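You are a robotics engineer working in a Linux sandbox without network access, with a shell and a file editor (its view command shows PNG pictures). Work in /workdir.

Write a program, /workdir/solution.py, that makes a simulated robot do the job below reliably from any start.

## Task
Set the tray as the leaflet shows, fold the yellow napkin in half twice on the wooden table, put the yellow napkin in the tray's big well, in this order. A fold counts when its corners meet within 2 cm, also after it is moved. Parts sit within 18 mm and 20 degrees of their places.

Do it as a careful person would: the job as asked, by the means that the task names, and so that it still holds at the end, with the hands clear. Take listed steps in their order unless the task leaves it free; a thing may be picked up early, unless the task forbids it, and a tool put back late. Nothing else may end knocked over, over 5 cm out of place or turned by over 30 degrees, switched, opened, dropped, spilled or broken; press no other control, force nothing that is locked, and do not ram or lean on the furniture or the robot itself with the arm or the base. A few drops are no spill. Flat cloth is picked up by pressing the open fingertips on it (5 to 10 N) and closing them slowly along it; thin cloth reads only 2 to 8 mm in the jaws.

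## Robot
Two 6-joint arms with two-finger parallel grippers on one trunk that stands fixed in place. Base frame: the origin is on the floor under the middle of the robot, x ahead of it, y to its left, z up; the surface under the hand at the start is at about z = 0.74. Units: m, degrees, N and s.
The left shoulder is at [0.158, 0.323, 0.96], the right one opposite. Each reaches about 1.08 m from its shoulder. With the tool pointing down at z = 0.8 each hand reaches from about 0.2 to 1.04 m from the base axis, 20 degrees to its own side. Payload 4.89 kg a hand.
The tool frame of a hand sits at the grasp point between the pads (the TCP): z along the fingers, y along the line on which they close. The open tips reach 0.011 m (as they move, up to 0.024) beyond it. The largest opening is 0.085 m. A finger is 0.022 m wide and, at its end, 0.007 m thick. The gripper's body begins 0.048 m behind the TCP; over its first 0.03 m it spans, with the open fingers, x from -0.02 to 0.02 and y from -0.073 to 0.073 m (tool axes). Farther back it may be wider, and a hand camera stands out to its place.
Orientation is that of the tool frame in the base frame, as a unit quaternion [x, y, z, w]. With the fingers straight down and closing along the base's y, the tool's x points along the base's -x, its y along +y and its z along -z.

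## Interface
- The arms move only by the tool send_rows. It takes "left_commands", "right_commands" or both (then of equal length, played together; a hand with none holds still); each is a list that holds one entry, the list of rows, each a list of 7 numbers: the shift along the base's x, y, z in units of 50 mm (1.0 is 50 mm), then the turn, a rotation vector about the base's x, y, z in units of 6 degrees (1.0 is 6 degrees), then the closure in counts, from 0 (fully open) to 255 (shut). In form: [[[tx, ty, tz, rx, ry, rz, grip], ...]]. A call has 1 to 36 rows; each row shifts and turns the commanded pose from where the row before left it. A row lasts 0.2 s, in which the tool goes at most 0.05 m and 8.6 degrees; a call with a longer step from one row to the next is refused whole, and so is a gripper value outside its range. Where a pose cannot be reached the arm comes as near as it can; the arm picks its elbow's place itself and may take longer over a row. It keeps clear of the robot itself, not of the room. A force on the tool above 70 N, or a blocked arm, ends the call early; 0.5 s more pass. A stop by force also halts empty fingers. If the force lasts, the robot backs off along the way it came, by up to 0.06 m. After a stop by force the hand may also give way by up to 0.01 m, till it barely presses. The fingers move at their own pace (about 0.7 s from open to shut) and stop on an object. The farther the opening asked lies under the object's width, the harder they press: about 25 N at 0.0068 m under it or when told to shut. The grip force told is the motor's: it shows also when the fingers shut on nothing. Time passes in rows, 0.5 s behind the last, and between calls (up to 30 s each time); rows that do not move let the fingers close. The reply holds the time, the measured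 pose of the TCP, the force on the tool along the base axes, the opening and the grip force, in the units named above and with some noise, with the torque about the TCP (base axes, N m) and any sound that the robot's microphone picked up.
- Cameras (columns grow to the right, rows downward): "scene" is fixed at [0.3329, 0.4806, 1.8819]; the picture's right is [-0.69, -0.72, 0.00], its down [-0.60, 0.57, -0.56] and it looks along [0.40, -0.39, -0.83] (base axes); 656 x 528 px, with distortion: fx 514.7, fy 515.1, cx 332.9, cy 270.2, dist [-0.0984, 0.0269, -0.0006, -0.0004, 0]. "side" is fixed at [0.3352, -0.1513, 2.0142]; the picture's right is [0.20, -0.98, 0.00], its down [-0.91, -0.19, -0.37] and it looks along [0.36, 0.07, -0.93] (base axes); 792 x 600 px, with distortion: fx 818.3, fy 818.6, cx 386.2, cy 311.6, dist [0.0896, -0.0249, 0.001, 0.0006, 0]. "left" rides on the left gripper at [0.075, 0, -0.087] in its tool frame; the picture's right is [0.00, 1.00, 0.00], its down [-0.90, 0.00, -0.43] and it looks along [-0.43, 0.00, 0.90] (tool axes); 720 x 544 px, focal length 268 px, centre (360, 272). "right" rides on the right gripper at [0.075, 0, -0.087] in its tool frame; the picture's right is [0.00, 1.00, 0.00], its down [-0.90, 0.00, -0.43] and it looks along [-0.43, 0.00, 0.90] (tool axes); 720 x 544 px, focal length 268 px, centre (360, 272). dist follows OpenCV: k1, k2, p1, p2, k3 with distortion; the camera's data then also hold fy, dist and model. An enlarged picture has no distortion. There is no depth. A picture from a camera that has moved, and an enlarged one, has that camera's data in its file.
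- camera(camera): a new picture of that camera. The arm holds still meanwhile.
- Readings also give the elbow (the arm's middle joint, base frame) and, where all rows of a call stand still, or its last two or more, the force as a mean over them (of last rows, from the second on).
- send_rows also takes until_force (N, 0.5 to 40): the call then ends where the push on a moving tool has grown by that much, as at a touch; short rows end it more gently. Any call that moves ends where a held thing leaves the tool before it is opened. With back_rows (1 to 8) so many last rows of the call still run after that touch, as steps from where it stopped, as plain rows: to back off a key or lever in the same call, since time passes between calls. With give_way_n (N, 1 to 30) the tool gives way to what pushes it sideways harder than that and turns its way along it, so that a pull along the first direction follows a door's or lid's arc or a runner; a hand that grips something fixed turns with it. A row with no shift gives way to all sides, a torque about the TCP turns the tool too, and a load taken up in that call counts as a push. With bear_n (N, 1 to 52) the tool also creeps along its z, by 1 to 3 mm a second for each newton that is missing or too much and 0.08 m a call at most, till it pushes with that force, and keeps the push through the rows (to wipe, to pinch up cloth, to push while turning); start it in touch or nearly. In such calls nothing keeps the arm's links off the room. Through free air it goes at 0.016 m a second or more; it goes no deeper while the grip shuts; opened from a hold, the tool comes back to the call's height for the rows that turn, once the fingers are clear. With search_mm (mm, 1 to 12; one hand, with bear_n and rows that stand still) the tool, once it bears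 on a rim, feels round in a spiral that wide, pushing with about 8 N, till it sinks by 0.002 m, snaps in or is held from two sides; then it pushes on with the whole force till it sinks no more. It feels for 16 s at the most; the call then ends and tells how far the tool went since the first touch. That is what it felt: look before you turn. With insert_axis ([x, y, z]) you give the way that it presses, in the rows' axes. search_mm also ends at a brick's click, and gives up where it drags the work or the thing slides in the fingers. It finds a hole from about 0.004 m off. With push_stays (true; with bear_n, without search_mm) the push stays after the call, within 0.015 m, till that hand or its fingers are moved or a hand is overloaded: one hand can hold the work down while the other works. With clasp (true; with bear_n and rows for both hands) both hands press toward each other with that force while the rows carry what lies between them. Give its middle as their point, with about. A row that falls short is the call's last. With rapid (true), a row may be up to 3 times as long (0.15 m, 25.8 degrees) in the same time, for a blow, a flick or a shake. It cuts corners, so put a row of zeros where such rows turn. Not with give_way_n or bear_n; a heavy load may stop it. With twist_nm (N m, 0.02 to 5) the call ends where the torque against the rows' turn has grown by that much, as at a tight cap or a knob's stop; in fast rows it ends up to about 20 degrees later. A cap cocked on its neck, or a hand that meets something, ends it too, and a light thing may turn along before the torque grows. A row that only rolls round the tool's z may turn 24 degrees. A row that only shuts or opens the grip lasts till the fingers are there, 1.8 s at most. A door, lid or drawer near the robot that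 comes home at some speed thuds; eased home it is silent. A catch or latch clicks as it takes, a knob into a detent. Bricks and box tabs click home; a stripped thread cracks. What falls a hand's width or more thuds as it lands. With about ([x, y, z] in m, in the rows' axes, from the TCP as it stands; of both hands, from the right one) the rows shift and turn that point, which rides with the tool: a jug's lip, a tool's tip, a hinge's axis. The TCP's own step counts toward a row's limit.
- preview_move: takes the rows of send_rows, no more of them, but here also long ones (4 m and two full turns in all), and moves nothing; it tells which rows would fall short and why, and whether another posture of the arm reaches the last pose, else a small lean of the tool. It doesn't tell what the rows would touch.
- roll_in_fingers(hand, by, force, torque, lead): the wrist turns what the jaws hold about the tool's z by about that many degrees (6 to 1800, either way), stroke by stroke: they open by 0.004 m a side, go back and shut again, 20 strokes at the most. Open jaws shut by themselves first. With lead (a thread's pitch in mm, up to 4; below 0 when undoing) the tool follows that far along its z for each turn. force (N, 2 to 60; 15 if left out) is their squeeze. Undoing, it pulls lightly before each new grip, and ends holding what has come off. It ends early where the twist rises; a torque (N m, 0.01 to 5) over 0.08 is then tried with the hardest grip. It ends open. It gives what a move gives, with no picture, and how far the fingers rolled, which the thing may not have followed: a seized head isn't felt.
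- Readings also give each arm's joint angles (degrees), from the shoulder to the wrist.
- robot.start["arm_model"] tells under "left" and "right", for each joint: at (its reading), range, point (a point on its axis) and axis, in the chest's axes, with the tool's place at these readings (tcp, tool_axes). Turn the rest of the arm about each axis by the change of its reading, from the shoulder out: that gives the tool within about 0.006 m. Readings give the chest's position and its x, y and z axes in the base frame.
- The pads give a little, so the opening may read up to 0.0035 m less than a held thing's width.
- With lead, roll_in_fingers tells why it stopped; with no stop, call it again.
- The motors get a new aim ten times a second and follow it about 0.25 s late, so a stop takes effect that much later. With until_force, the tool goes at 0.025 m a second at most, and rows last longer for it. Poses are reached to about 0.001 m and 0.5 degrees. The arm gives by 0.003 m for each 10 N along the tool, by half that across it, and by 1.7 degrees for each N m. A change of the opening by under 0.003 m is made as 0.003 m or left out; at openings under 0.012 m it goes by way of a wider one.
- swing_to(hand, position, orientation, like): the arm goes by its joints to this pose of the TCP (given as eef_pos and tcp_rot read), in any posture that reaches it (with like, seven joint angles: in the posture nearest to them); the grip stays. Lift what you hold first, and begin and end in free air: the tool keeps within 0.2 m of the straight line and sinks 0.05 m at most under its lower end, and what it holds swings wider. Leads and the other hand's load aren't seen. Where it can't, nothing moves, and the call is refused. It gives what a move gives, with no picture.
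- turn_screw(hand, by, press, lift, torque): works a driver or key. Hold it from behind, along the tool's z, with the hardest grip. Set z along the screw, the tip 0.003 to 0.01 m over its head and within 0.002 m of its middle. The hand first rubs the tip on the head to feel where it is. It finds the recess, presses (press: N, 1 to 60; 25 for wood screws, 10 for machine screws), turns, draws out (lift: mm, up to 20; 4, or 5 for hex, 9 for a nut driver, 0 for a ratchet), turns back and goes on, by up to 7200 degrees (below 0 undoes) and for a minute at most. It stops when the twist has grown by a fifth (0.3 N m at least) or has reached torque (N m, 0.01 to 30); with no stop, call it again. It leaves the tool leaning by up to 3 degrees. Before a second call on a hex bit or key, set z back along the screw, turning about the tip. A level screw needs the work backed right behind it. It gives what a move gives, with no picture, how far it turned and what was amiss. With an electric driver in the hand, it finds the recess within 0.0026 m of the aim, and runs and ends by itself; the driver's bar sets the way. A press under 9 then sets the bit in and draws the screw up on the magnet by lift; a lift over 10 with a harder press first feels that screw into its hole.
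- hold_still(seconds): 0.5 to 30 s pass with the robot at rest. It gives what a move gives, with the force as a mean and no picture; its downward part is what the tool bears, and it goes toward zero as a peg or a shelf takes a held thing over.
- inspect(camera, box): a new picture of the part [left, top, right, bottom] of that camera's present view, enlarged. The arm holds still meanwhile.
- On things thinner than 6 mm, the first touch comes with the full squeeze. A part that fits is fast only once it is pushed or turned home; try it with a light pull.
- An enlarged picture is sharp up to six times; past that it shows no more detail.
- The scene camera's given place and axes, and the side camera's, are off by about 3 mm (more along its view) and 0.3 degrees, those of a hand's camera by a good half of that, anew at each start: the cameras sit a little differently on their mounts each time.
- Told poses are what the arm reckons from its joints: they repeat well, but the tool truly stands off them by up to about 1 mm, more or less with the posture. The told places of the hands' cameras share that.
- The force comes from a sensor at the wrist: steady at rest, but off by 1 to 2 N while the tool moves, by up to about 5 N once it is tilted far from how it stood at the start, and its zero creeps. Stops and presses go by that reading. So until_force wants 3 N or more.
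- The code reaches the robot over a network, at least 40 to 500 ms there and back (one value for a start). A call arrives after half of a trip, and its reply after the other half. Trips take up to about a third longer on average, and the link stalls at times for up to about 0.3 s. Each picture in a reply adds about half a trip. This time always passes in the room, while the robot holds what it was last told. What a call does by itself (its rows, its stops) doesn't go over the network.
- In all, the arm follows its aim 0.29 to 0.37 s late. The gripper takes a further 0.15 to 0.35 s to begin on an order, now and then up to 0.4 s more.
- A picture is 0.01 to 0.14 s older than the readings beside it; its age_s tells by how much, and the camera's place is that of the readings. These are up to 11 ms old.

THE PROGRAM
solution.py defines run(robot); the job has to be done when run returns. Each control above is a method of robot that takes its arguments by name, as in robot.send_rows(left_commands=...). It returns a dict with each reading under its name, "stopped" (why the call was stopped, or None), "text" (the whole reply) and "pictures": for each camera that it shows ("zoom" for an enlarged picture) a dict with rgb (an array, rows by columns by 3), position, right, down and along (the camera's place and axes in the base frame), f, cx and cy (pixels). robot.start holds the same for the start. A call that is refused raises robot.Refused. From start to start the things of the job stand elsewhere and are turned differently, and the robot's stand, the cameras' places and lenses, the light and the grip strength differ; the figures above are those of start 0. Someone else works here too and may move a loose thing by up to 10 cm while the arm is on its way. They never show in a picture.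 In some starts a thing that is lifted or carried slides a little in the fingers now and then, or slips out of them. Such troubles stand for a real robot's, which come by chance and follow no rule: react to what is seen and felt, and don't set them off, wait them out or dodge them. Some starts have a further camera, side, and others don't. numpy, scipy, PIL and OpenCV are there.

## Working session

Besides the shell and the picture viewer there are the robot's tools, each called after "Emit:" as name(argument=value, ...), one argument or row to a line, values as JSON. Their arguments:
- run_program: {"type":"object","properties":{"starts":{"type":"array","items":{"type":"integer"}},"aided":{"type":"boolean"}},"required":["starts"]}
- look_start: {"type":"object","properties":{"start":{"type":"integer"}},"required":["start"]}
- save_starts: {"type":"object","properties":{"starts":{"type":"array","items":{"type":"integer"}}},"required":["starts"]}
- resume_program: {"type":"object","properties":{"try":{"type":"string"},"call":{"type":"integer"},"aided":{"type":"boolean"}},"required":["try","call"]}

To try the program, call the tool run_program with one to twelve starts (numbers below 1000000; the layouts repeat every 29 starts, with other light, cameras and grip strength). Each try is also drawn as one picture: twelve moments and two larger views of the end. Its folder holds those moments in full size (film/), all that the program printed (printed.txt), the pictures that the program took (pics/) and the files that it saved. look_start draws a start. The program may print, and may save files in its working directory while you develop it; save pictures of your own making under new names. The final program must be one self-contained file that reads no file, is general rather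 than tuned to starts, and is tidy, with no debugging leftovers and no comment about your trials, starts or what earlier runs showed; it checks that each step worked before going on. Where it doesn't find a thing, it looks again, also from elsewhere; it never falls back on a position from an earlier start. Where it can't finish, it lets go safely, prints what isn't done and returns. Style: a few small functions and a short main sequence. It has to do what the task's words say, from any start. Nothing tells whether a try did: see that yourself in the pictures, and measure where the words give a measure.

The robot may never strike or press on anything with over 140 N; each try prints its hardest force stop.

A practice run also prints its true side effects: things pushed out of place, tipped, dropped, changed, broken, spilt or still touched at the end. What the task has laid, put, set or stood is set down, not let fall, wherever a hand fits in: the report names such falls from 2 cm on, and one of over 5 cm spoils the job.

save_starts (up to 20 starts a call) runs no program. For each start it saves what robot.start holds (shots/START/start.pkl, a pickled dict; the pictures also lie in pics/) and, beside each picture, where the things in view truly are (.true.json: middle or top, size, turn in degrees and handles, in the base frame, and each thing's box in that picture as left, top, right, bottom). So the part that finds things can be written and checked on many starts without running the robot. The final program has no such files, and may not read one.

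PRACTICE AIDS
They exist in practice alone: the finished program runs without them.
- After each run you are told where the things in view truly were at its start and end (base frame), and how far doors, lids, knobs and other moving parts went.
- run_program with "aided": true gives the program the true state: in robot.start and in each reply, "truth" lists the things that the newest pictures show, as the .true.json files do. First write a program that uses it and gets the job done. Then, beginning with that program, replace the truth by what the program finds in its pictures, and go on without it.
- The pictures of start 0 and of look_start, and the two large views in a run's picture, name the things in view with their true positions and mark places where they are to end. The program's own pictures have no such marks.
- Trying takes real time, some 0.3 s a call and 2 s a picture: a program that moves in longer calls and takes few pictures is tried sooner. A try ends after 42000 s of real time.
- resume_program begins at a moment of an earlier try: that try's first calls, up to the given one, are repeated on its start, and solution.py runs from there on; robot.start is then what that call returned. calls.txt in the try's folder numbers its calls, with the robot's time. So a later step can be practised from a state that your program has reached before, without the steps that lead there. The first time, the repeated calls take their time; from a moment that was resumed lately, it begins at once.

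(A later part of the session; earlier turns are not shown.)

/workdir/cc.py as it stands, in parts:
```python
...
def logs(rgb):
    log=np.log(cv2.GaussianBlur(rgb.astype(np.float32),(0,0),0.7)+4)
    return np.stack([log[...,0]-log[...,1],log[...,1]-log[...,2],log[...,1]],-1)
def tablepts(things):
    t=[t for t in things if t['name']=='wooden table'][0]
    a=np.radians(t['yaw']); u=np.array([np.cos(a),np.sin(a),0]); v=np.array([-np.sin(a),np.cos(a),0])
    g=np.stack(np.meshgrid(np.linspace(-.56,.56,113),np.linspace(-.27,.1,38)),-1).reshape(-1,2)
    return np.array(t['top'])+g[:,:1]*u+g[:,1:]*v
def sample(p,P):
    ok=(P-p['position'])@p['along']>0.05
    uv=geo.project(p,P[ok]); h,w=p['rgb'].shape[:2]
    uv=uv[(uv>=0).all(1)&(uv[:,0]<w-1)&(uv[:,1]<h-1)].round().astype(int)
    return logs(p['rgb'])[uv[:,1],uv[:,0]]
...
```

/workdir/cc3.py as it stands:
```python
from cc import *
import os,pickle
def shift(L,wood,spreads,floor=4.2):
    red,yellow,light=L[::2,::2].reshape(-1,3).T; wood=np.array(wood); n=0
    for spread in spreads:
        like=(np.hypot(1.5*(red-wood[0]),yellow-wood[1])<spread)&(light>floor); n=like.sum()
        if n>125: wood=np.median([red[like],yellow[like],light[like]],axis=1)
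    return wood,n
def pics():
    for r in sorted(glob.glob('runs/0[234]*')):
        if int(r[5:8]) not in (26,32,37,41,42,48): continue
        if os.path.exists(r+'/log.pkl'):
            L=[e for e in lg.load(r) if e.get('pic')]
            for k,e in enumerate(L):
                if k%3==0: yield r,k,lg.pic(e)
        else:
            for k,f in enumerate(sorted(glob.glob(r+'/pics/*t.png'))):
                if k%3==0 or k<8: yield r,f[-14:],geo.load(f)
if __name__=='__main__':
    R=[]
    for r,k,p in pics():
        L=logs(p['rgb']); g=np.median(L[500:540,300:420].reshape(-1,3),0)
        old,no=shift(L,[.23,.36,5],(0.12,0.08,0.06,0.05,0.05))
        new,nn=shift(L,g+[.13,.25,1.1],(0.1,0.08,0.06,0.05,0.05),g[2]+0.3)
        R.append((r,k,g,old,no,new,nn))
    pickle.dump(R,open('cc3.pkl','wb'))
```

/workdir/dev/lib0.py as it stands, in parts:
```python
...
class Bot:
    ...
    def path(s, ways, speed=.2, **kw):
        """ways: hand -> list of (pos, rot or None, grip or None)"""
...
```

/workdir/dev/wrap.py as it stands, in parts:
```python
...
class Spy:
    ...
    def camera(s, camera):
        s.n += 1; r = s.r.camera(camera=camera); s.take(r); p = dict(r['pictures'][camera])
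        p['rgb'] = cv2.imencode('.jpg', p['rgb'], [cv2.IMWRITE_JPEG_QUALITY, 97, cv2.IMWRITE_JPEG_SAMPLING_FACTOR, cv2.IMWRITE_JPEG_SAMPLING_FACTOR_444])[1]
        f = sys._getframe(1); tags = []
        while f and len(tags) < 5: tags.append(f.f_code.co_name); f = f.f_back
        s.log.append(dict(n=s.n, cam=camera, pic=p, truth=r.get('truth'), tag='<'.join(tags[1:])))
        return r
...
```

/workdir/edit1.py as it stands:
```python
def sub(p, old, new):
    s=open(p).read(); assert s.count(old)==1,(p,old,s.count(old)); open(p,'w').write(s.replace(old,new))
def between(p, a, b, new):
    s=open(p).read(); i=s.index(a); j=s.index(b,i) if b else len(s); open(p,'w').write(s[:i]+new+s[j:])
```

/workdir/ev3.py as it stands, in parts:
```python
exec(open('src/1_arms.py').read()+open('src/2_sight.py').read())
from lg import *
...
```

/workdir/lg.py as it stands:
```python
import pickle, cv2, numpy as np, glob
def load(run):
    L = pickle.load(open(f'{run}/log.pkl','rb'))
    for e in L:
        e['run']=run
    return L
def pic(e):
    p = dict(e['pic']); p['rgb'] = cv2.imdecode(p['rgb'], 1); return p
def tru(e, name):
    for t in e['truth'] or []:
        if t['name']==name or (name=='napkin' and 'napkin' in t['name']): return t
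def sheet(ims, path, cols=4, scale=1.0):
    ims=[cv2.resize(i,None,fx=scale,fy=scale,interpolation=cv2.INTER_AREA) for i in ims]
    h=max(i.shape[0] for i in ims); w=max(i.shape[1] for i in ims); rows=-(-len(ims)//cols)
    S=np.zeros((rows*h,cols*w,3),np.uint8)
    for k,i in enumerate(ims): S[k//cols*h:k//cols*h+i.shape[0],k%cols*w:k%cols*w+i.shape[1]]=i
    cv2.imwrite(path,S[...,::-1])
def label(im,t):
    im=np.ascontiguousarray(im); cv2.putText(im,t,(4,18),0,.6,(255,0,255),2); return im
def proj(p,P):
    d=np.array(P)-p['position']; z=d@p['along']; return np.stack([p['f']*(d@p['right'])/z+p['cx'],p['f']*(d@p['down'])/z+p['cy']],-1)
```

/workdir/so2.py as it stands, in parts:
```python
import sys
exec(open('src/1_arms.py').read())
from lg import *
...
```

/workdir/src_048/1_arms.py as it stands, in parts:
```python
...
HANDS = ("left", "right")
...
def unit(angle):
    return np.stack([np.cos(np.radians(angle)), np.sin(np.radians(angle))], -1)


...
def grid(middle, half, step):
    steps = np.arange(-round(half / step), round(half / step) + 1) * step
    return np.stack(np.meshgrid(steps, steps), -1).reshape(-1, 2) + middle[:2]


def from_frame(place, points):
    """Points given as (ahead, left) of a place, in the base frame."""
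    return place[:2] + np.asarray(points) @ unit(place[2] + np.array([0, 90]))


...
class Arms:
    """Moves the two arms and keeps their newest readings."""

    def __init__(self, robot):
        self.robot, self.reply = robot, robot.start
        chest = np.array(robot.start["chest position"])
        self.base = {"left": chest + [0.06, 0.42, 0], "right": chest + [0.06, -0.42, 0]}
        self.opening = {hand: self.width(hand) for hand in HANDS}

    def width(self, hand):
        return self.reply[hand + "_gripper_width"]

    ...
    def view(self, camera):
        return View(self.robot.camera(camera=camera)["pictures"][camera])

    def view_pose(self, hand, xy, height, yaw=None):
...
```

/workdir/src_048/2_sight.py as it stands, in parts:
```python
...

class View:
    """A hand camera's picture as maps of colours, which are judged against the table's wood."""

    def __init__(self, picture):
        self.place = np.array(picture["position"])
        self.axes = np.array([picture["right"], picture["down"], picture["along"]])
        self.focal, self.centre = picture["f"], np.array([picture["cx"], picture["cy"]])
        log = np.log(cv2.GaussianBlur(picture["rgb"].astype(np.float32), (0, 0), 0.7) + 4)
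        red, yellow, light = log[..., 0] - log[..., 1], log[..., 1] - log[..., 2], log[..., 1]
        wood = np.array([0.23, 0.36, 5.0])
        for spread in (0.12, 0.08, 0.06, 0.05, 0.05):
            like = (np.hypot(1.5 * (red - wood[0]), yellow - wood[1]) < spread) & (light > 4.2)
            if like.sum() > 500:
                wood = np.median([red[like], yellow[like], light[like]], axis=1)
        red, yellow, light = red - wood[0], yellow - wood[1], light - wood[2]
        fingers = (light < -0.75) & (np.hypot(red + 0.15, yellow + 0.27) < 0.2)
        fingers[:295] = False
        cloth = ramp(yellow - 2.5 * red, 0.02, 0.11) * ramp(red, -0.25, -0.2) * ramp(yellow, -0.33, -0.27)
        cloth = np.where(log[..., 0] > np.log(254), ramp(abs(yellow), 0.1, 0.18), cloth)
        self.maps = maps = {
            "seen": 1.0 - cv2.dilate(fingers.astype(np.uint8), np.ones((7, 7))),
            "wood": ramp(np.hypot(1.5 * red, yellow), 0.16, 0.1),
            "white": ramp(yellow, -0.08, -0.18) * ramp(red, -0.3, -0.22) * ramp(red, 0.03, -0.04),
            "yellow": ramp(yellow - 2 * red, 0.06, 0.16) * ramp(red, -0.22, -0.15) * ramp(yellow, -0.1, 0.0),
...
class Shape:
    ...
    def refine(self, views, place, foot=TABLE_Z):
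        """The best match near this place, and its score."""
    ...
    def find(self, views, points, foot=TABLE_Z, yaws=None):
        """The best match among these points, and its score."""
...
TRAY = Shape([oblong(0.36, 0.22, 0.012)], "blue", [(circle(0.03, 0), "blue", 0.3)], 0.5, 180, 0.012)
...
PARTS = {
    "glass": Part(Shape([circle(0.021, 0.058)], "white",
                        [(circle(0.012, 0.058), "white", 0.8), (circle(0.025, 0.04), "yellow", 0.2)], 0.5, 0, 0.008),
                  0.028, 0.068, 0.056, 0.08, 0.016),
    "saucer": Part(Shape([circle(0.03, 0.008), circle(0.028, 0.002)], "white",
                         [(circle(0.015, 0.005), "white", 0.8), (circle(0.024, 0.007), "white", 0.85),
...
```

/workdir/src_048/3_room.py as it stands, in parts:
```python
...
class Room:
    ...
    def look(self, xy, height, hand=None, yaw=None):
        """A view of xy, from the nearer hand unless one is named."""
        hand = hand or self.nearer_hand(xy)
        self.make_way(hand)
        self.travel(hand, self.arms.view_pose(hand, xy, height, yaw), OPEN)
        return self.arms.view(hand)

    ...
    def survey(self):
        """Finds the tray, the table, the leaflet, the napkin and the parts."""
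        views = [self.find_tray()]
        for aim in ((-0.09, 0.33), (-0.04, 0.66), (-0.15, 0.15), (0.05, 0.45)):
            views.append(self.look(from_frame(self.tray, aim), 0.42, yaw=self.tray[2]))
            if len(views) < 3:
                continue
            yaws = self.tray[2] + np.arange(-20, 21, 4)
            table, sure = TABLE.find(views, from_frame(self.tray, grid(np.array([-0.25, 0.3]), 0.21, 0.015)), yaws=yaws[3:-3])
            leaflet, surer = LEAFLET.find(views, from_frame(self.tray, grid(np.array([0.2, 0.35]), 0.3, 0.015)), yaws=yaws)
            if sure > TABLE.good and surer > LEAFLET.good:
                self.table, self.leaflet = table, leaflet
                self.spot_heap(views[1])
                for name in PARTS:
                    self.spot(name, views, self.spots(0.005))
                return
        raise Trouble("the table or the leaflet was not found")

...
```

```bash
cd /workdir && cat > cc4.py <<'E'
from cc3 import *
rows=[]
def tr(p,L,things):
    c=sample(p,tablepts(things)); c=c[c[:,2]>4.3]; c=c[c[:,1]>np.median(c[:,1])-0.03]
    return shift(L,np.median(c,0),(0.08,0.06,0.05,0.05))[0]
seen=set()
def cases():
    for s in sorted(int(d.split('/')[-1]) for d in glob.glob('shots/*')):
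        th=json.load(open(f'shots/{s}/pics/000_scene.true.json'))['things']
        for cam in ('left','right'):
            yield f'shot{s}{cam}',geo.load(f'shots/{s}/pics/000_{cam}.png'),th
    for r in sorted(glob.glob('runs/0[234]*'))[::-1]:
        s=int(r.split('start')[1])
        if int(r[5:8]) not in (26,32,37,41,42,48) or s in seen: continue
        seen.add(s)
        if os.path.exists(r+'/log.pkl'):
            for k,e in enumerate([e for e in lg.load(r) if e.get('pic')][:4]): yield f'run{s}.{k}',lg.pic(e),None
        else:
            for f in [f for f in sorted(glob.glob(r+'/pics/*t.png')) if '000' not in f][:4]: yield f'run{s}.{f[-13:-4]}',geo.load(f),None
if __name__=='__main__':
  for name,p,th in cases():
    L=logs(p['rgb']); g=np.median(L[500:540,300:420].reshape(-1,3),0)
    t=tr(p,L,th) if th else shift(L,np.median(L[40:280,200:520].reshape(-1,3)[L[40:280,200:520,1].ravel()>g[1]+0.12],0),(0.08,0.06,0.05,0.05))[0]
    new,n=shift(L,g+[.15,.28,1.1],(0.12,0.08,0.06,0.05,0.05),g[2]+0.3)
    rows.append((name[:3],t-g,t))
    if abs(new-t)[:2].max()>0.02: print(name,g.round(2),t.round(2),new.round(2),n)
  for kind in ('sho','run'):
    print(kind,np.percentile([r[1] for r in rows if r[0]==kind],[0,5,50,95,100],axis=0).round(2).T.tolist())
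    print(kind,np.percentile([r[2] for r in rows if r[0]==kind],[0,5,50,95,100],axis=0).round(2).T.tolist())
E
python cc4.py
```

```text
shot428left [0.06 0.   3.55] [0.24 0.37 5.1 ] [0.14 0.16 4.82] 27656
shot430left [ 0.02 -0.02  3.8 ] [0.24 0.34 4.92] [0.16 0.17 4.76] 10036
run25.001_right [-0.   -0.01  4.21] [0.07 0.11 4.95] [0.16 0.28 5.24] 15214
run24.001_right [0.08 0.08 3.71] [0.15 0.21 4.92] [0.26 0.4  4.98] 10119
run23.001_right [0.1  0.1  4.09] [0.06 0.33 5.5 ] [0.21 0.31 5.21] 5993
run23.007_right [0.12 0.11 4.15] [0.07 0.31 5.49] [0.21 0.32 5.2 ] 9088
run15.0 [0.08 0.03 3.83] [0.14 0.16 4.82] [0.22 0.32 4.97] 13862
sho [[0.08, 0.1, 0.14, 0.19, 0.22], [0.19, 0.21, 0.26, 0.33, 0.36], [0.75, 0.85, 1.16, 1.54, 1.78]]
sho [[0.14, 0.16, 0.21, 0.26, 0.33], [0.23, 0.26, 0.32, 0.37, 0.43], [4.71, 4.84, 5.02, 5.2, 5.32]]
run [[-0.05, 0.07, 0.12, 0.15, 0.16], [0.12, 0.2, 0.24, 0.28, 0.3], [0.7, 0.85, 1.18, 1.56, 1.69]]
run [[0.06, 0.14, 0.21, 0.26, 0.33], [0.11, 0.21, 0.31, 0.37, 0.41], [4.67, 4.83, 5.01, 5.25, 5.5]]
```

```bash
cd /workdir && cat edit1.py | head -20; cat dev/wrap.py; python - <<'E'
from edit1 import *
sub('src/2_sight.py','''class View:
    """A hand camera's picture as maps of colours, which are judged against the table's wood."""

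    def __init__(self, picture):
''','''def wood_in(colours, known):
    """The commonest colour near the one known of the wood, or else near the gripper's grey made as warm as wood."""
    wood = np.median(colours[-44:, 300:420], (0, 1)) + [0.15, 0.28, 1.1] if known is None else known
    lit = colours[colours[..., 2] > wood[2] - 0.8]
    for spread in (0.12, 0.08, 0.06, 0.05, 0.05) if known is None else (0.07, 0.05, 0.05):
        like = np.hypot(1.5 * (lit[:, 0] - wood[0]), lit[:, 1] - wood[1]) < spread
        if like.sum() > 500:
            wood = np.median(lit[like], 0)
    return wood


class View:
    """A hand camera's picture as maps of colours, which are judged against the table's wood."""

    def __init__(self, picture, wood=None):
''')
between('src/2_sight.py','        red, yellow, light = log[..., 0] - log[..., 1]','        fingers = (light','''        colours = np.stack([log[..., 0] - log[..., 1], log[..., 1] - log[..., 2], log[..., 1]], -1)
        self.wood = wood_in(colours, wood)
        red, yellow, light = np.moveaxis(colours - self.wood, -1, 0)
''')
E
sed -n 1,30p src/2_sight.py
```

```text
def sub(p, old, new):
    s=open(p).read(); assert s.count(old)==1,(p,old,s.count(old)); open(p,'w').write(s.replace(old,new))
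def between(p, a, b, new):
    s=open(p).read(); i=s.index(a); j=s.index(b,i) if b else len(s); open(p,'w').write(s[:i]+new+s[j:])


import pickle, time, traceback, sys
NAMES = dict(saucer='small saucer', glass='small pudding glass', pot='crumb pot', rest='spoon rest', lid='crumb pot lid', spoon='red sundae spoon')
class Spy:
    def __init__(s, robot):
        s.r, s.start, s.Refused, s.log, s.T, s.n, s.t = robot, robot.start, robot.Refused, [], {}, 0, 0
        s.f = open('trace.txt', 'w'); s.take(robot.start)
    def take(s, r):
        for t in r.get('truth', []): s.T[t['name']] = t
    def say(s, *a): print(f'[{s.n} {s.t}]', *a, file=s.f, flush=True)
    def send_rows(s, **k):
        s.n += 1; r = s.r.send_rows(**k); s.t = r['time_s']
        if r['stopped'] and 'as much as was asked' not in r['stopped']: s.say('STOP', r['stopped'])
        for l in r['text'].split('\n'):
            if 'out of reach' in l or 'sound' in l or 'heard' in l: s.say(l)
        s.text = r['text']
        if r['stopped']: s.last = r['text'].split('\n')
        return r
    def camera(s, camera):
        s.n += 1; r = s.r.camera(camera=camera); s.take(r); p = dict(r['pictures'][camera])
        p['rgb'] = cv2.imencode('.jpg', p['rgb'], [cv2.IMWRITE_JPEG_QUALITY, 97, cv2.IMWRITE_JPEG_SAMPLING_FACTOR, cv2.IMWRITE_JPEG_SAMPLING_FACTOR_444])[1]
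        f = sys._getframe(1); tags = []
        while f and len(tags) < 5: tags.append(f.f_code.co_name); f = f.f_back
        s.log.append(dict(n=s.n, cam=camera, pic=p, truth=r.get('truth'), tag='<'.join(tags[1:])))
        return r
    def __getattr__(s, k): s.n += 1; return getattr(s.r, k)
def terr(name, place):
    t = SPY.T.get(NAMES[name])
    if t is None or place is None: return 'none'
    c = np.array(t['centre'][:2]) - (.028 * unit(t['yaw']) if name == 'spoon' else 0); per = PARTS[name].shape.period
    return f"err {norm(c - place[:2]) * 1000:.1f}" + (f"/{wrap(t['yaw'] - place[2], per):.0f}" if per else '') + f" foot {t['foot_top_z'][0]} tilt {t['tilt']}"
gs = lambda g: g and f'{g.name} {g.hand} {g.turn} {g.pitch} {g.roll}'
def traced(f, fmt):
    def g(*a, **k):
        r = f(*a, **k); SPY.say(f.__name__, fmt(r, *a)); return r
    return g
sighted = traced(sighted, lambda r, room, view, name, place, foot: f"{name} {terr(name, r)} shift {0 if r is None else norm(r[:2] - place[:2]) * 1000:.1f} score {room.parts[name].shape.refine([view], place if r is None else r, foot)[1]:.2f} foot {foot:.3f}")
pick = traced(pick, lambda r, room, grip: f"{gs(grip)} {r} width {room.arms.width(grip.hand)}")
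carry = traced(carry, lambda r, room, grip, aim, foot: f"{grip.name} to {aim.round(3).tolist()} {foot} true {SPY.T.get(NAMES[grip.name], {}).get('centre')} tilt {SPY.T.get(NAMES[grip.name], {}).get('tilt')}")
direct_plan0 = direct_plan
relay_plan = traced(relay_plan, lambda r, room, name: f"{gs(r[0])} {r[1]}")
Room.survey = traced(Room.survey, lambda r, room: f"tray {room.tray.round(3)} table {to_frame(room.tray, room.table).round(3)} {room.table[2] - room.tray[2]:.1f} leaflet {to_frame(room.tray, room.leaflet).round(3)} " + ' '.join(n + ' ' + terr(n, p).split(' foot')[0] for n, p in room.places.items()))
slide_free = traced(slide_free, lambda r, room, name: f'{name} {room.places[name].round(3)}')
Room.seek = traced(Room.seek, lambda r, room, name, *a: f'{name} state {[p is room.parts[name] for p in [PARTS[name], *TOPPLED.get(name, [])]].index(True)} foot {room.feet[name]} {terr(name, room.places[name])}')
job = run; AIDED = [False]
def run(robot):
    global SPY
    AIDED[0] = 'truth' in robot.start
    SPY = Spy(robot); t0 = time.time()
    try: job(SPY)
    except Exception: SPY.say(traceback.format_exc()); print('CRASH', traceback.format_exc()[-300:])
    finally: SPY.say('real', round(time.time() - t0)); pickle.dump(SPY.log, open('log.pkl', 'wb'))
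seat = traced(seat, lambda r, arms, hand, pose, rec: f"{((arms.pose(hand) - pose)[:3] * 1000).round(1)}")
def ntruth(room=None):
    t = next((t for k, t in SPY.T.items() if 'napkin' in k and 'own_corners' in t), None)
    if t is None: return ''
    C = np.array(t['own_corners']); d = lambda i, j: round(norm(C[i] - C[j]) * 1000)
    return f"C {(np.c_[to_frame(ROOM[0].table, C), C[:, 2] - .74] * 1000).round().astype(int).tolist()} 03:{d(0,3)} 12:{d(1,2)} 01:{d(0,1)} 32:{d(3,2)} 02:{d(0,2)} 13:{d(1,3)} top {t['top_z']}"
ROOM = []
_ri = Room.__init__
def _init(self, robot): _ri(self, robot); ROOM.append(self)
Room.__init__ = _init
tf = lambda p: [*(to_frame(ROOM[0].table, p) * 1000).round().astype(int).tolist(), round(wrap(p[2] - ROOM[0].table[2]))]
def short():
    t = next((t for k, t in SPY.T.items() if 'napkin' in k and 'own_corners' in t), None)
    if t is None: return ''
    C = np.array(t['own_corners']); return str((np.c_[to_frame(ROOM[0].table, C), C[:, 2] - .74] * 1000).round().astype(int).tolist())
if 'look_at_napkin' in globals():
    look_at_napkin = traced(look_at_napkin, lambda r, room, *a: f'{folds_in(room, r.rim)} {tf(packet(r.rim, room.tray[2])[0])} {(packet(r.rim, room.tray[2])[1] * 1000).round().astype(int).tolist()} {cv2.contourArea(r.rim.astype(np.float32)) / packet(r.rim, room.tray[2])[1].prod():.2f} ' + ntruth())
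    Cloth.corners = traced(Cloth.corners, lambda r, *a: ' '.join(f'{tf(p)}:{s:.2f}' for p, s in r))
    def dbg(room, hand, tag=''):
        v = room.arms.view(hand); SPY.say(tag, short(), [round(room.arms.width(h) * 1000, 1) for h in HANDS]); return v
    slide = traced(slide, lambda r, room, rim, presses, places: f'{"".join(h[0] for h in presses)} {tf(places[0])} {tf(places[-1])}')
    lies_flat = traced(lies_flat, lambda r, *a: f'{r}')
    felt_edge = traced(felt_edge, lambda r, room, e: f"{to_frame(e, r)[0] * 1000:.1f} true {[round(to_frame(np.array([*t['top'][:2], t['yaw'] + 90]), r)[0] * 1000, 1) for k, t in SPY.T.items() if 'table' in k]} {[l for l in SPY.last if 'ft_force' in l]}")
    workplace = traced(workplace, lambda r, room: f'{tf(r)}')
    near_edge = traced(near_edge, lambda r, *a: (f'{tf(r[0])} {r[1] * 1000:.0f} ' if r else 'NONE ') + short())
    scoop = traced(scoop, lambda r, room, bench, holds: dbg(room, holds[-1].hand, 'held') if AIDED[0] else 0)
    _lg = Room.let_go
    def _let_go(room): SPY.say('RETRY', sys.exc_info()[1], [round(room.arms.width(h) * 1000, 1) for h in HANDS], short(), '\n   ', ' | '.join(l for l in SPY.text.split('\n') if 'joint' in l or 'eef' in l or 'tcp' in l or ':' not in l or len(l) > 70)); _lg(room)
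    Room.let_go = _let_go


# ---------------------------------------------------------------- sight

def wood_in(colours, known):
    """The commonest colour near the one known of the wood, or else near the gripper's grey made as warm as wood."""
    wood = np.median(colours[-44:, 300:420], (0, 1)) + [0.15, 0.28, 1.1] if known is None else known
    lit = colours[colours[..., 2] > wood[2] - 0.8]
    for spread in (0.12, 0.08, 0.06, 0.05, 0.05) if known is None else (0.07, 0.05, 0.05):
        like = np.hypot(1.5 * (lit[:, 0] - wood[0]), lit[:, 1] - wood[1]) < spread
        if like.sum() > 500:
            wood = np.median(lit[like], 0)
    return wood


class View:
    """A hand camera's picture as maps of colours, which are judged against the table's wood."""

    def __init__(self, picture, wood=None):
        self.place = np.array(picture["position"])
        self.axes = np.array([picture["right"], picture["down"], picture["along"]])
        self.focal, self.centre = picture["f"], np.array([picture["cx"], picture["cy"]])
        log = np.log(cv2.GaussianBlur(picture["rgb"].astype(np.float32), (0, 0), 0.7) + 4)
        colours = np.stack([log[..., 0] - log[..., 1], log[..., 1] - log[..., 2], log[..., 1]], -1)
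        self.wood = wood_in(colours, wood)
        red, yellow, light = np.moveaxis(colours - self.wood, -1, 0)
        fingers = (light < -0.75) & (np.hypot(red + 0.15, yellow + 0.27) < 0.2)
        fingers[:295] = False
        cloth = ramp(yellow - 2.5 * red, 0.02, 0.11) * ramp(red, -0.25, -0.2) * ramp(yellow, -0.33, -0.27)
        cloth = np.where(log[..., 0] > np.log(254), ramp(abs(yellow), 0.1, 0.18), cloth)
```

```bash
cd /workdir && python - <<'E'
from edit1 import *
sub('src/2_sight.py','colours[colours[..., 2] > wood[2] - 0.8]','colours[colours[..., 2] > 4.2]')
sub('src/1_arms.py','''        self.opening = {hand: self.width(hand) for hand in HANDS}
''','''        self.opening = {hand: self.width(hand) for hand in HANDS}
        self.woods = {"scene": np.array([0.22, 0.32, 4.8])}
''')
sub('src/1_arms.py','''["pictures"][camera])
''','''["pictures"][camera], self.woods.get(camera))
''')
sub('src/1_arms.py','"""Moves the two arms and keeps their newest readings."""','"""Moves the two arms; keeps their newest readings, and the colour that the table has in each camera."""')
sub('src/3_room.py','''        for aim in ((-0.09, 0.33), (-0.04, 0.66), (-0.15, 0.15), (0.05, 0.45)):
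            views.append(self.look(from_frame(self.tray, aim), 0.42, yaw=self.tray[2]))
''','''        for aim, hand in (((-0.09, 0.33), None), ((-0.04, 0.66), "left"), ((-0.15, 0.15), None), ((0.05, 0.45), None)):
            views.append(self.look(from_frame(self.tray, aim), 0.42, hand, self.tray[2]))
''')
sub('src/3_room.py','''                self.table, self.leaflet = table, leaflet
''','''                self.table, self.leaflet = table, leaflet
                self.arms.woods.update(right=views[0].wood, left=views[2].wood)
''')
sub('src/3_room.py','"""Finds the tray, the table, the leaflet, the napkin and the parts."""','"""Finds the tray, the table and its colour, the leaflet, the napkin and the parts."""')
E
./mk.sh final; cat > cc5.py <<'E'
from cc3 import *
import solution as S, collections
def allpics(r):
    if os.path.exists(r+'/log.pkl'):
        for k,e in enumerate([e for e in lg.load(r) if e.get('pic')]): yield k,e['cam'],(lambda e=e: lg.pic(e))
    else:
        for k,f in enumerate([f for f in sorted(glob.glob(r+'/pics/*t.png')) if '000_' not in f]): yield k,f.split('_')[-1][:-4],(lambda f=f: geo.load(f))
if __name__=='__main__':
  seen=set(); D=[]
  for r in sorted(glob.glob('runs/0[234]*'))[::-1]:
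    s=int(r.split('start')[1])
    if int(r[5:8]) not in (26,32,37,41,42,48) or s in seen: continue
    seen.add(s); ref={}
    for k,cam,get in allpics(r):
        if cam=='scene': continue
        L=logs(get()['rgb'])
        if k<4:
            w=S.wood_in(L,None)
            if k in(1,3): ref[cam]=w
            continue
        if cam not in ref: continue
        w=S.wood_in(L,ref[cam]); old,n=shift(L,[.23,.36,5],(0.12,0.08,0.06,0.05,0.05))
        D.append((w-old,w-ref[cam]))
        if abs(w-old)[:2].max()>0.035 or abs(w-old)[2]>0.3: print(r,k,cam,'ref',ref[cam].round(2),'old',old.round(2),n,'new',w.round(2))
  D=np.array(D); print(len(D)); print(np.percentile(abs(D[:,0]),[50,90,99,100],axis=0).round(3)); print(np.percentile(D[:,1],[0,1,10,50,90,99,100],axis=0).round(3))
E
time python cc5.py
```

```text
runs/048_start28 5 left ref [0.1  0.19 5.05] old [0.23 0.36 5.  ] 1 new [0.1  0.19 5.01]
runs/041_start2 69 right ref [0.21 0.28 4.98] old [0.23 0.34 4.84] 2774 new [0.2  0.27 5.07]
runs/041_start2 76 right ref [0.21 0.28 4.98] old [0.23 0.34 4.8 ] 3249 new [0.19 0.24 5.09]
runs/041_start2 83 right ref [0.21 0.28 4.98] old [0.23 0.34 4.81] 3487 new [0.19 0.25 5.08]
runs/041_start19 71 right ref [0.19 0.3  5.24] old [0.2  0.35 4.98] 2971 new [0.19 0.29 5.3 ]
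runs/041_start17 73 right ref [0.24 0.29 5.08] old [0.26 0.34 4.71] 2231 new [0.23 0.27 4.97]
runs/041_start17 80 right ref [0.24 0.29 5.08] old [0.28 0.38 4.59] 3473 new [0.23 0.28 4.95]
runs/041_start17 87 right ref [0.24 0.29 5.08] old [0.27 0.37 4.62] 3696 new [0.23 0.28 4.98]
runs/041_start16 59 right ref [0.19 0.3  5.01] old [0.24 0.41 4.63] 3046 new [0.17 0.26 5.05]
runs/041_start16 66 right ref [0.19 0.3  5.01] old [0.22 0.4  4.87] 3119 new [0.17 0.27 5.19]
runs/041_start16 73 right ref [0.19 0.3  5.01] old [0.21 0.39 4.87] 3815 new [0.17 0.27 5.23]
runs/041_start13 64 right ref [0.2  0.29 4.68] old [0.22 0.35 4.65] 3249 new [0.19 0.3  4.8 ]
runs/041_start13 71 right ref [0.2  0.29 4.68] old [0.22 0.36 4.46] 3815 new [0.18 0.25 4.91]
runs/037_start15 83 right ref [0.23 0.33 4.95] old [0.26 0.4  4.75] 3379 new [0.22 0.29 5.11]
runs/037_start11 76 right ref [0.17 0.23 4.83] old [0.23 0.33 4.63] 2521 new [0.17 0.2  4.86]
runs/037_start11 83 right ref [0.17 0.23 4.83] old [0.23 0.34 4.31] 2516 new [0.16 0.17 4.87]
runs/037_start11 90 right ref [0.17 0.23 4.83] old [0.22 0.31 4.25] 1759 new [0.15 0.19 4.78]
runs/037_start10 73 right ref [0.21 0.3  4.89] old [0.25 0.38 4.83] 3289 new [0.19 0.26 5.07]
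runs/037_start10 80 right ref [0.21 0.3  4.89] old [0.25 0.38 4.7 ] 4040 new [0.18 0.25 5.1 ]
runs/037_start10 87 right ref [0.21 0.3  4.89] old [0.25 0.38 4.58] 4432 new [0.18 0.26 4.98]
runs/032_start6 77 right ref [0.19 0.3  5.05] old [0.21 0.34 4.8 ] 2329 new [0.18 0.28 5.13]
runs/032_start6 84 right ref [0.19 0.3  5.05] old [0.22 0.35 4.82] 2657 new [0.17 0.26 5.21]
runs/032_start6 91 right ref [0.19 0.3  5.05] old [0.22 0.36 4.73] 3227 new [0.18 0.27 5.14]
runs/032_start5 78 right ref [0.21 0.33 5.02] old [0.24 0.37 4.86] 2990 new [0.2  0.29 5.24]
runs/032_start18 54 right ref [0.17 0.3  5.25] old [0.22 0.37 4.32] 2513 new [0.16 0.26 4.99]
runs/032_start18 63 right ref [0.17 0.3  5.25] old [0.23 0.38 4.4 ] 2923 new [0.17 0.27 4.96]
runs/032_start18 70 right ref [0.17 0.3  5.25] old [0.23 0.37 4.53] 3236 new [0.16 0.26 5.05]
runs/032_start0 82 right ref [0.24 0.35 4.84] old [0.27 0.42 4.66] 3815 new [0.23 0.31 5.05]
runs/026_start9 50 left ref [0.29 0.4  5.15] old [0.27 0.34 4.55] 28991 new [0.29 0.38 4.76]
runs/026_start12 48 right ref [0.17 0.3  4.97] old [0.19 0.35 4.3 ] 2448 new [0.16 0.25 4.85]
runs/026_start12 78 right ref [0.17 0.3  4.97] old [0.23 0.37 4.48] 3188 new [0.16 0.25 4.94]
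runs/026_start1 64 right ref [0.19 0.27 5.01] old [0.23 0.36 4.39] 2669 new [0.19 0.25 4.82]
runs/026_start1 75 right ref [0.19 0.27 5.01] old [0.22 0.35 4.52] 2919 new [0.19 0.25 4.91]
runs/026_start1 117 right ref [0.19 0.27 5.01] old [0.24 0.37 4.44] 3165 new [0.19 0.27 4.81]
2293
[[0.    0.001 0.001]
 [0.002 0.004 0.007]
 [0.04  0.095 0.321]
 [0.133 0.169 0.676]]
[[-0.03  -0.058 -0.685]
 [-0.019 -0.035 -0.305]
 [-0.011 -0.018 -0.128]
 [-0.002 -0.004  0.026]
 [ 0.004  0.009  0.151]
 [ 0.01   0.021  0.285]
 [ 0.019  0.045  0.546]]
real	1m17.878s
user	1m15.386s
sys	0m1.496s
```

```bash
cd /workdir && cat > cc6.py <<'E'
import numpy as np, glob, lg, collections, solution as S, final_048 as O
NAMES = dict(saucer='small saucer', glass='small pudding glass', pot='crumb pot', rest='spoon rest', lid='crumb pot lid', spoon='red sundae spoon')
res=collections.defaultdict(list); seen=set()
for r in sorted(glob.glob('runs/0[234]*'))[::-1]:
    s=int(r.split('start')[1])
    if int(r[5:8]) not in (32,37,41) or s in seen: continue
    seen.add(s); ref={}
    for k,e in enumerate([e for e in lg.load(r) if e.get('pic')]):
        if k<4:
            if k in (1,3): ref[e['cam']]=S.View(lg.pic(e)).wood
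            continue
        if not e['truth'] or not any(t in e['tag'] for t in ('carry','look_over')) or e['cam'] not in ref: continue
        p=lg.pic(e); vn,vo=S.View(p,ref[e['cam']]),O.View(p)
        T={t['name']:t for t in e['truth']}
        for name,full in NAMES.items():
            t=T.get(full)
            if not t or 'box' not in t or t['tilt']>8: continue
            c=np.array(t['centre'][:2])-(.028*S.unit(t['yaw']) if name=='spoon' else 0)
            if np.hypot(*(c-p['position'][:2]))>0.12: continue
            if any(o!=name and f in T and np.hypot(*(np.array(T[f]['centre'][:2])-c))<0.03 and T[f]['centre'][2]>t['centre'][2] for o,f in NAMES.items()): continue
            row=[]
            for M,v in ((O,vo),(S,vn)):
                sh=M.PARTS[name].shape; pl,sc=sh.refine([v],np.array([*c,t['yaw']]),t['foot_top_z'][0]); row+=[sc,1000*np.hypot(*(pl[:2]-c))]
            res[name].append(row)
            if row[2]<row[0]-0.15 or row[3]>row[1]+1: print(r,k,name,np.round(row,2))
for n,v in res.items(): v=np.array(v); print(n,len(v),'score old/new p5',np.percentile(v[:,[0,2]],5,axis=0).round(2),'mean',v[:,[0,2]].mean(0).round(2),'err p95',np.percentile(v[:,[1,3]],95,axis=0).round(1))
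E
time python cc6.py
```

```text
real	0m27.506s
user	0m27.452s
sys	0m0.224s
```

```bash
cd /workdir && python - <<'E'
import lg,glob
for r in sorted(glob.glob('runs/0[234]*')):
    try: L=lg.load(r)
    except Exception: continue
    print(r[5:],sum(bool(e['truth']) for e in L),len(L),end='; ')
L=lg.load('runs/041_start2'); print([(e['tag'],bool(e['truth'])) for e in L[:14]]); print(L[8]['truth'][:3])
E
```

```text
020_start13 16 16; 021_start13 16 16; 022_start13 12 12; 023_start13 10 10; 024_start13 23 23; 025_start13 9 9; 026_start0 110 110; 026_start1 122 122; 026_start11 89 89; 026_start12 89 89; 026_start16 83 83; 026_start18 62 62; 026_start2 47 47; 026_start3 71 71; 026_start4 106 106; 026_start5 84 84; 026_start6 106 106; 026_start9 84 84; 027_start0 17 17; 027_start1 84 84; 027_start12 62 62; 027_start18 83 83; 027_start3 66 66; 027_start4 77 77; 027_start6 104 104; 027_start9 92 92; 028_start9 13 13; 029_start9 7 7; 030_start9 7 7; 031_start9 6 6; 032_start0 85 85; 032_start18 73 73; 032_start2 85 85; 032_start3 63 63; 032_start5 81 81; 032_start6 94 94; 032_start7 41 41; 032_start8 64 64; 033_start18 780 780; 033_start4 787 787; 034_start18 20 20; 035_start18 48 48; 036_start18 50 50; 037_start10 90 90; 037_start11 93 93; 037_start14 76 76; 037_start15 86 86; 037_start17 27 27; 037_start7 77 77; 038_start7 0 0; 039_start7 9 9; 040_start7 44 44; 041_start13 81 81; 041_start14 76 76; 041_start16 76 76; 041_start17 90 90; 041_start19 74 74; 041_start2 86 86; 043_start20 11 11; 044_start20 0 2; 045_start24 13 13; 046_start24 4 4; 047_start20 21 21; [('find_tray<survey<g<run', True), ('look<find_tray<survey<g', True), ('look<survey<g<run', True), ('look<survey<g<run', True), ('pick<g<bring<set_part', True), ('pick<g<bring<set_part', True), ('pick<g<bring<set_part',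 True), ('carry<g<bring<set_part', True), ('carry<g<bring<set_part', True), ('pick<g<bring<set_part', True), ('pick<g<bring<set_part', True), ('pick<g<bring<set_part', True), ('carry<g<bring<set_part', True), ('carry<g<bring<set_part', True)]
[{'name': 'small saucer', 'centre': [0.666, -0.199, 0.745], 'size': [0.06, 0.06, 0.009], 'yaw': -126.0, 'tilt': 0, 'foot_top_z': [0.74, 0.749]}, {'name': 'small pudding glass', 'centre': [0.715, 0.175, 0.774], 'size': [0.056, 0.056, 0.068], 'yaw': -84.0, 'tilt': 0, 'foot_top_z': [0.74, 0.808]}, {'name': 'crumb pot', 'centre': [0.691, 0.293, 0.757], 'size': [0.054, 0.054, 0.035], 'yaw': 150.0, 'tilt': 0, 'foot_top_z': [0.74, 0.775]}]
```

```bash
cd /workdir && sed -i "s/ or 'box' not in t//" cc6.py && time python cc6.py
```

```text
runs/041_start13 24 pot [0.47 0.75 0.45 2.9 ]
saucer 56 score old/new p5 [0.5 0.5] mean [0.7 0.7] err p95 [4.4 4.4]
glass 119 score old/new p5 [0.38 0.36] mean [0.62 0.62] err p95 [4.3 4.3]
pot 59 score old/new p5 [0.33 0.34] mean [0.67 0.67] err p95 [4.9 4.9]
rest 101 score old/new p5 [0.59 0.6 ] mean [0.82 0.82] err p95 [4. 4.]
lid 84 score old/new p5 [0.54 0.53] mean [0.75 0.75] err p95 [3.7 3.7]
spoon 69 score old/new p5 [0.59 0.59] mean [0.79 0.79] err p95 [3.8 3.8]
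real	0m35.649s
user	0m35.610s
sys	0m0.220s
```

```bash
cd /workdir && cat > cc7.py <<'E'
import numpy as np, glob, geo, json, pickle, solution as S
for s in sorted(int(d.split('/')[-1]) for d in glob.glob('shots/*')):
    if s<400 and s%4: continue
    st=pickle.load(open(f'shots/{s}/start.pkl','rb')); A=S.Arms(type('R',(),{'start':st}))
    th=json.load(open(f'shots/{s}/pics/000_scene.true.json'))['things']; t=[t for t in th if t['name']=='serving tray'][0]; c=np.array((t.get('centre') or t['top'])[:2])
    out=[]
    for cam in ('right','scene'):
        v=S.View(st['pictures'][cam],A.woods.get(cam)); pl,sc=S.TRAY.find([v],S.grid(A.base['right']+[.5,0,0],.7,.015),S.FLOOR_Z)
        out.append(f'{cam} {sc:.2f} '+('-' if pl is None else f'{1000*np.hypot(*(pl[:2]-c)):.0f}'))
    print(s,*out,end=' | ')
E
time python cc7.py
```

```text
0 right 1.00 2 scene 0.97 6 | 4 right 0.93 3 scene 0.92 3 | 8 right 0.97 6 scene 0.97 10 | 12 right 1.00 5 scene 0.58 15 | 16 right 0.99 5 scene 0.53 20 | 400 right 1.00 5 scene 0.54 15 | 401 right 0.95 6 scene 0.93 3 | 402 right 0.99 2 scene 0.98 7 | 403 right 1.00 8 scene 0.90 5 | 404 right 1.00 4 scene 0.80 10 | 405 right 1.00 5 scene 0.83 16 | 406 right 0.97 4 scene 0.67 21 | 407 right 0.95 6 scene 0.65 21 | 408 right 1.00 7 scene 0.73 17 | 409 right 1.00 3 scene 0.96 13 | 410 right 1.00 1 scene 0.42 15 | 411 right 0.94 2 scene 0.63 14 | Traceback (most recent call last):
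  File "/workdir/cc7.py", line 5, in <module>
    th=json.load(open(f'shots/{s}/pics/000_scene.true.json'))['things']; t=[t for t in th if t['name']=='serving tray'][0]; c=np.array((t.get('centre') or t['top'])[:2])
                                                                           ~~~~~~~~~~~~~~~~~~~~~~~~~~~~~~~~~~~~~~~~~~~~^^^
IndexError: list index out of range

real	0m7.153s
user	0m7.188s
sys	0m0.080s
```

```bash
cd /workdir && sed -i "s/000_scene.true.json/000_right.true.json/" cc7.py && python cc7.py | cut -d'|' -f18-; grep -c . solution.py
```

```text
 
1124
Traceback (most recent call last):
  File "/workdir/cc7.py", line 5, in <module>
    th=json.load(open(f'shots/{s}/pics/000_right.true.json'))['things']; t=[t for t in th if t['name']=='serving tray'][0]; c=np.array((t.get('centre') or t['top'])[:2])
                                                                           ~~~~~~~~~~~~~~~~~~~~~~~~~~~~~~~~~~~~~~~~~~~~^^^
IndexError: list index out of range
```

Emit:
run_program(
  starts=[28,310],
)

```text
start 28: the program ran to its end; ended at 614 s after 307 calls; force stops 0; side effects: none; picture: runs/051_start28/film.png
truly, at the start (base frame, m): small saucer middle [0.925, 0.157, 0.745], turned 49.0 degrees; small pudding glass middle [0.72, 0.448, 0.774], turned 54.0 degrees; crumb pot middle [0.732, 0.306, 0.757], turned 23.0 degrees; spoon rest middle [0.893, 0.368, 0.746], turned -68.0 degrees; crumb pot lid middle [0.777, 0.171, 0.753], turned -19.0 degrees; red sundae spoon middle [0.877, 0.277, 0.746], turned -6.0 degrees; yellow napkin middle [0.743, -0.026, 0.756], its own corners [[0.78, 0.013, 0.741], [0.813, -0.073, 0.741], [0.736, -0.098, 0.741], [0.638, 0.078, 0.741]], 36% lying open; wooden table top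 [0.897, 0.005, 0.74], turned -90.0 degrees; tray's big well top [0.753, -0.32, 0.745], turned -90.0 degrees; serving tray middle [0.825, -0.32, 0.749], turned -90.0 degrees
truly, at the end (base frame, m): small saucer middle [0.952, -0.272, 0.749], turned 19.0 degrees; small pudding glass middle [0.951, -0.273, 0.783], turned 9.0 degrees; crumb pot middle [0.959, -0.37, 0.762], turned -7.0 degrees; spoon rest middle [0.891, -0.322, 0.751], turned -90.0 degrees; crumb pot lid middle [0.957, -0.37, 0.787], turned -63.0 degrees; red sundae spoon middle [0.89, -0.343, 0.76], turned -90.0 degrees; yellow napkin middle [0.757, -0.323, 0.749], its own corners [[0.679, -0.246, 0.752], [0.674, -0.257, 0.746], [0.688, -0.253, 0.751], [0.678, -0.253, 0.75]], 26% lying open; wooden table top [0.897, 0.005, 0.74], turned -90.0 degrees; tray's big well top [0.753, -0.32, 0.745], turned -90.0 degrees; serving tray middle [0.825, -0.32, 0.749], turned -90.0 degrees
The tray is set and the folded napkin lies in its big well.

start 310: the program ran to its end; ended at 768 s after 356 calls; force stops 0; side effects: none; picture: runs/051_start310/film.png
truly, at the start (base frame, m): small saucer middle [0.928, 0.177, 0.745], turned 124.0 degrees; small pudding glass middle [0.737, 0.242, 0.774], turned -53.0 degrees; crumb pot middle [0.706, 0.418, 0.757], turned -157.0 degrees; spoon rest middle [0.831, 0.215, 0.746], turned -112.0 degrees; crumb pot lid middle [0.85, 0.442, 0.753], turned -176.0 degrees; red sundae spoon middle [0.999, 0.377, 0.746], turned -103.0 degrees; yellow napkin middle [0.803, -0.031, 0.756], its own corners [[0.829, -0.002, 0.741], [0.876, -0.059, 0.748], [0.774, -0.124, 0.74], [0.748, 0.07, 0.741]], 31% lying open; wooden table top [0.898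, 0.005, 0.74], turned -90.0 degrees; tray's big well top [0.753, -0.32, 0.745], turned -90.0 degrees
truly, at the end (base frame, m): small saucer middle [0.953, -0.272, 0.749], turned 87.0 degrees; small pudding glass middle [0.952, -0.272, 0.783], turned -85.0 degrees; crumb pot middle [0.952, -0.37, 0.762], turned 166.0 degrees; spoon rest middle [0.889, -0.314, 0.751], turned -90.0 degrees; crumb pot lid middle [0.951, -0.37, 0.787], turned 109.0 degrees; red sundae spoon middle [0.891, -0.332, 0.76], turned -90.0 degrees; yellow napkin middle [0.751, -0.32, 0.75], its own corners [[0.682, -0.25, 0.747], [0.686, -0.24, 0.748], [0.685, -0.242, 0.746], [0.688, -0.254, 0.751]], 26% lying open; wooden table top [0.898, 0.005, 0.74], turned -90.0 degrees; tray's big well top [0.753, -0.32, 0.745], turned -90.0 degrees; serving tray middle [0.825, -0.32, 0.749], turned -90.0 degrees; tray leaflet middle [1.089, 0.075, 0.873], turned -90.0 degrees
Trying again: stopped in row 5 (right hand): the held thing left the tool; the commanded pose is now the measured one
The tray is set and the folded napkin lies in its big well.
```

View /workdir/runs/051_start310/film.png

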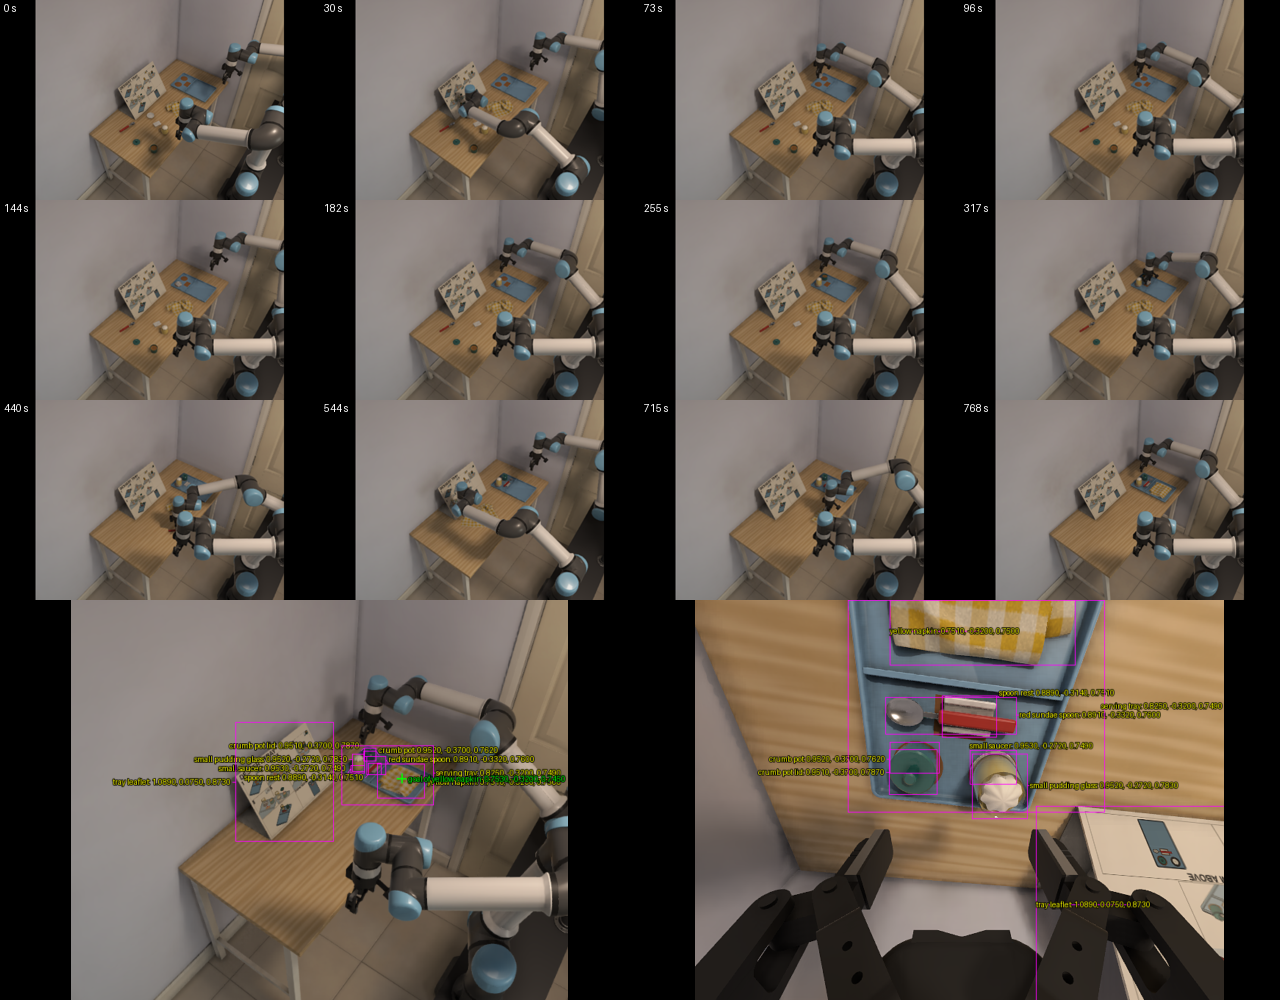

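```bash
cd /workdir && cp solution.py final_051.py && cp -r src src_051 && grep -n -i "left the tool" -B3 -A3 runs/051_start310/calls.txt | cut -c1-220 | head -30; sed -i "s/t=\[t for t in th if t\['name'\]=='serving tray'\]\[0\]/t=[t for t in th if 'big well' in t['name']][0]/" cc7.py; python cc7.py | cut -d'|' -f18-
```

```text
 412 right 0.98 67 scene 0.97 62 | 413 right 1.00 71 scene 0.71 69 | 414 right 0.94 61 scene 0.87 75 | 415 right 0.97 64 scene 0.63 75 | 416 right 0.99 68 scene 0.88 76 | 417 right 0.99 66 scene 0.75 73 | 418 right 0.98 68 scene 0.89 75 | 419 right 0.98 69 scene 0.80 74 | 420 right 0.88 66 scene 0.65 86 | 421 right 0.89 65 scene 0.79 69 | 422 right 0.99 68 scene 0.92 75 | 423 right 0.62 66 scene 0.98 71 | 424 right 0.99 72 scene 0.88 82 | 425 right 1.00 66 scene 0.68 74 | 426 right 0.98 66 scene 0.88 71 | 427 right 0.98 73 scene 0.61 70 | 428 right 1.00 67 scene 0.94 74 | 429 right 1.00 68 scene 0.48 66 | 430 right 0.78 70 scene 0.97 72 | 431 right 1.00 71 scene 0.72 75 | 432 right 0.99 66 scene 0.66 77 | 433 right 1.00 67 scene 0.85 73 | 434 right 0.99 70 scene 0.96 74 | 435 right 1.00 64 scene 0.90 78 | 436 right 0.52 26 scene 0.74 72 | 437 right 1.00 69 scene 0.76 86 | 438 right 1.00 72 scene 0.70 79 | 439 right 1.00 68 scene 0.97 80 | 
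```

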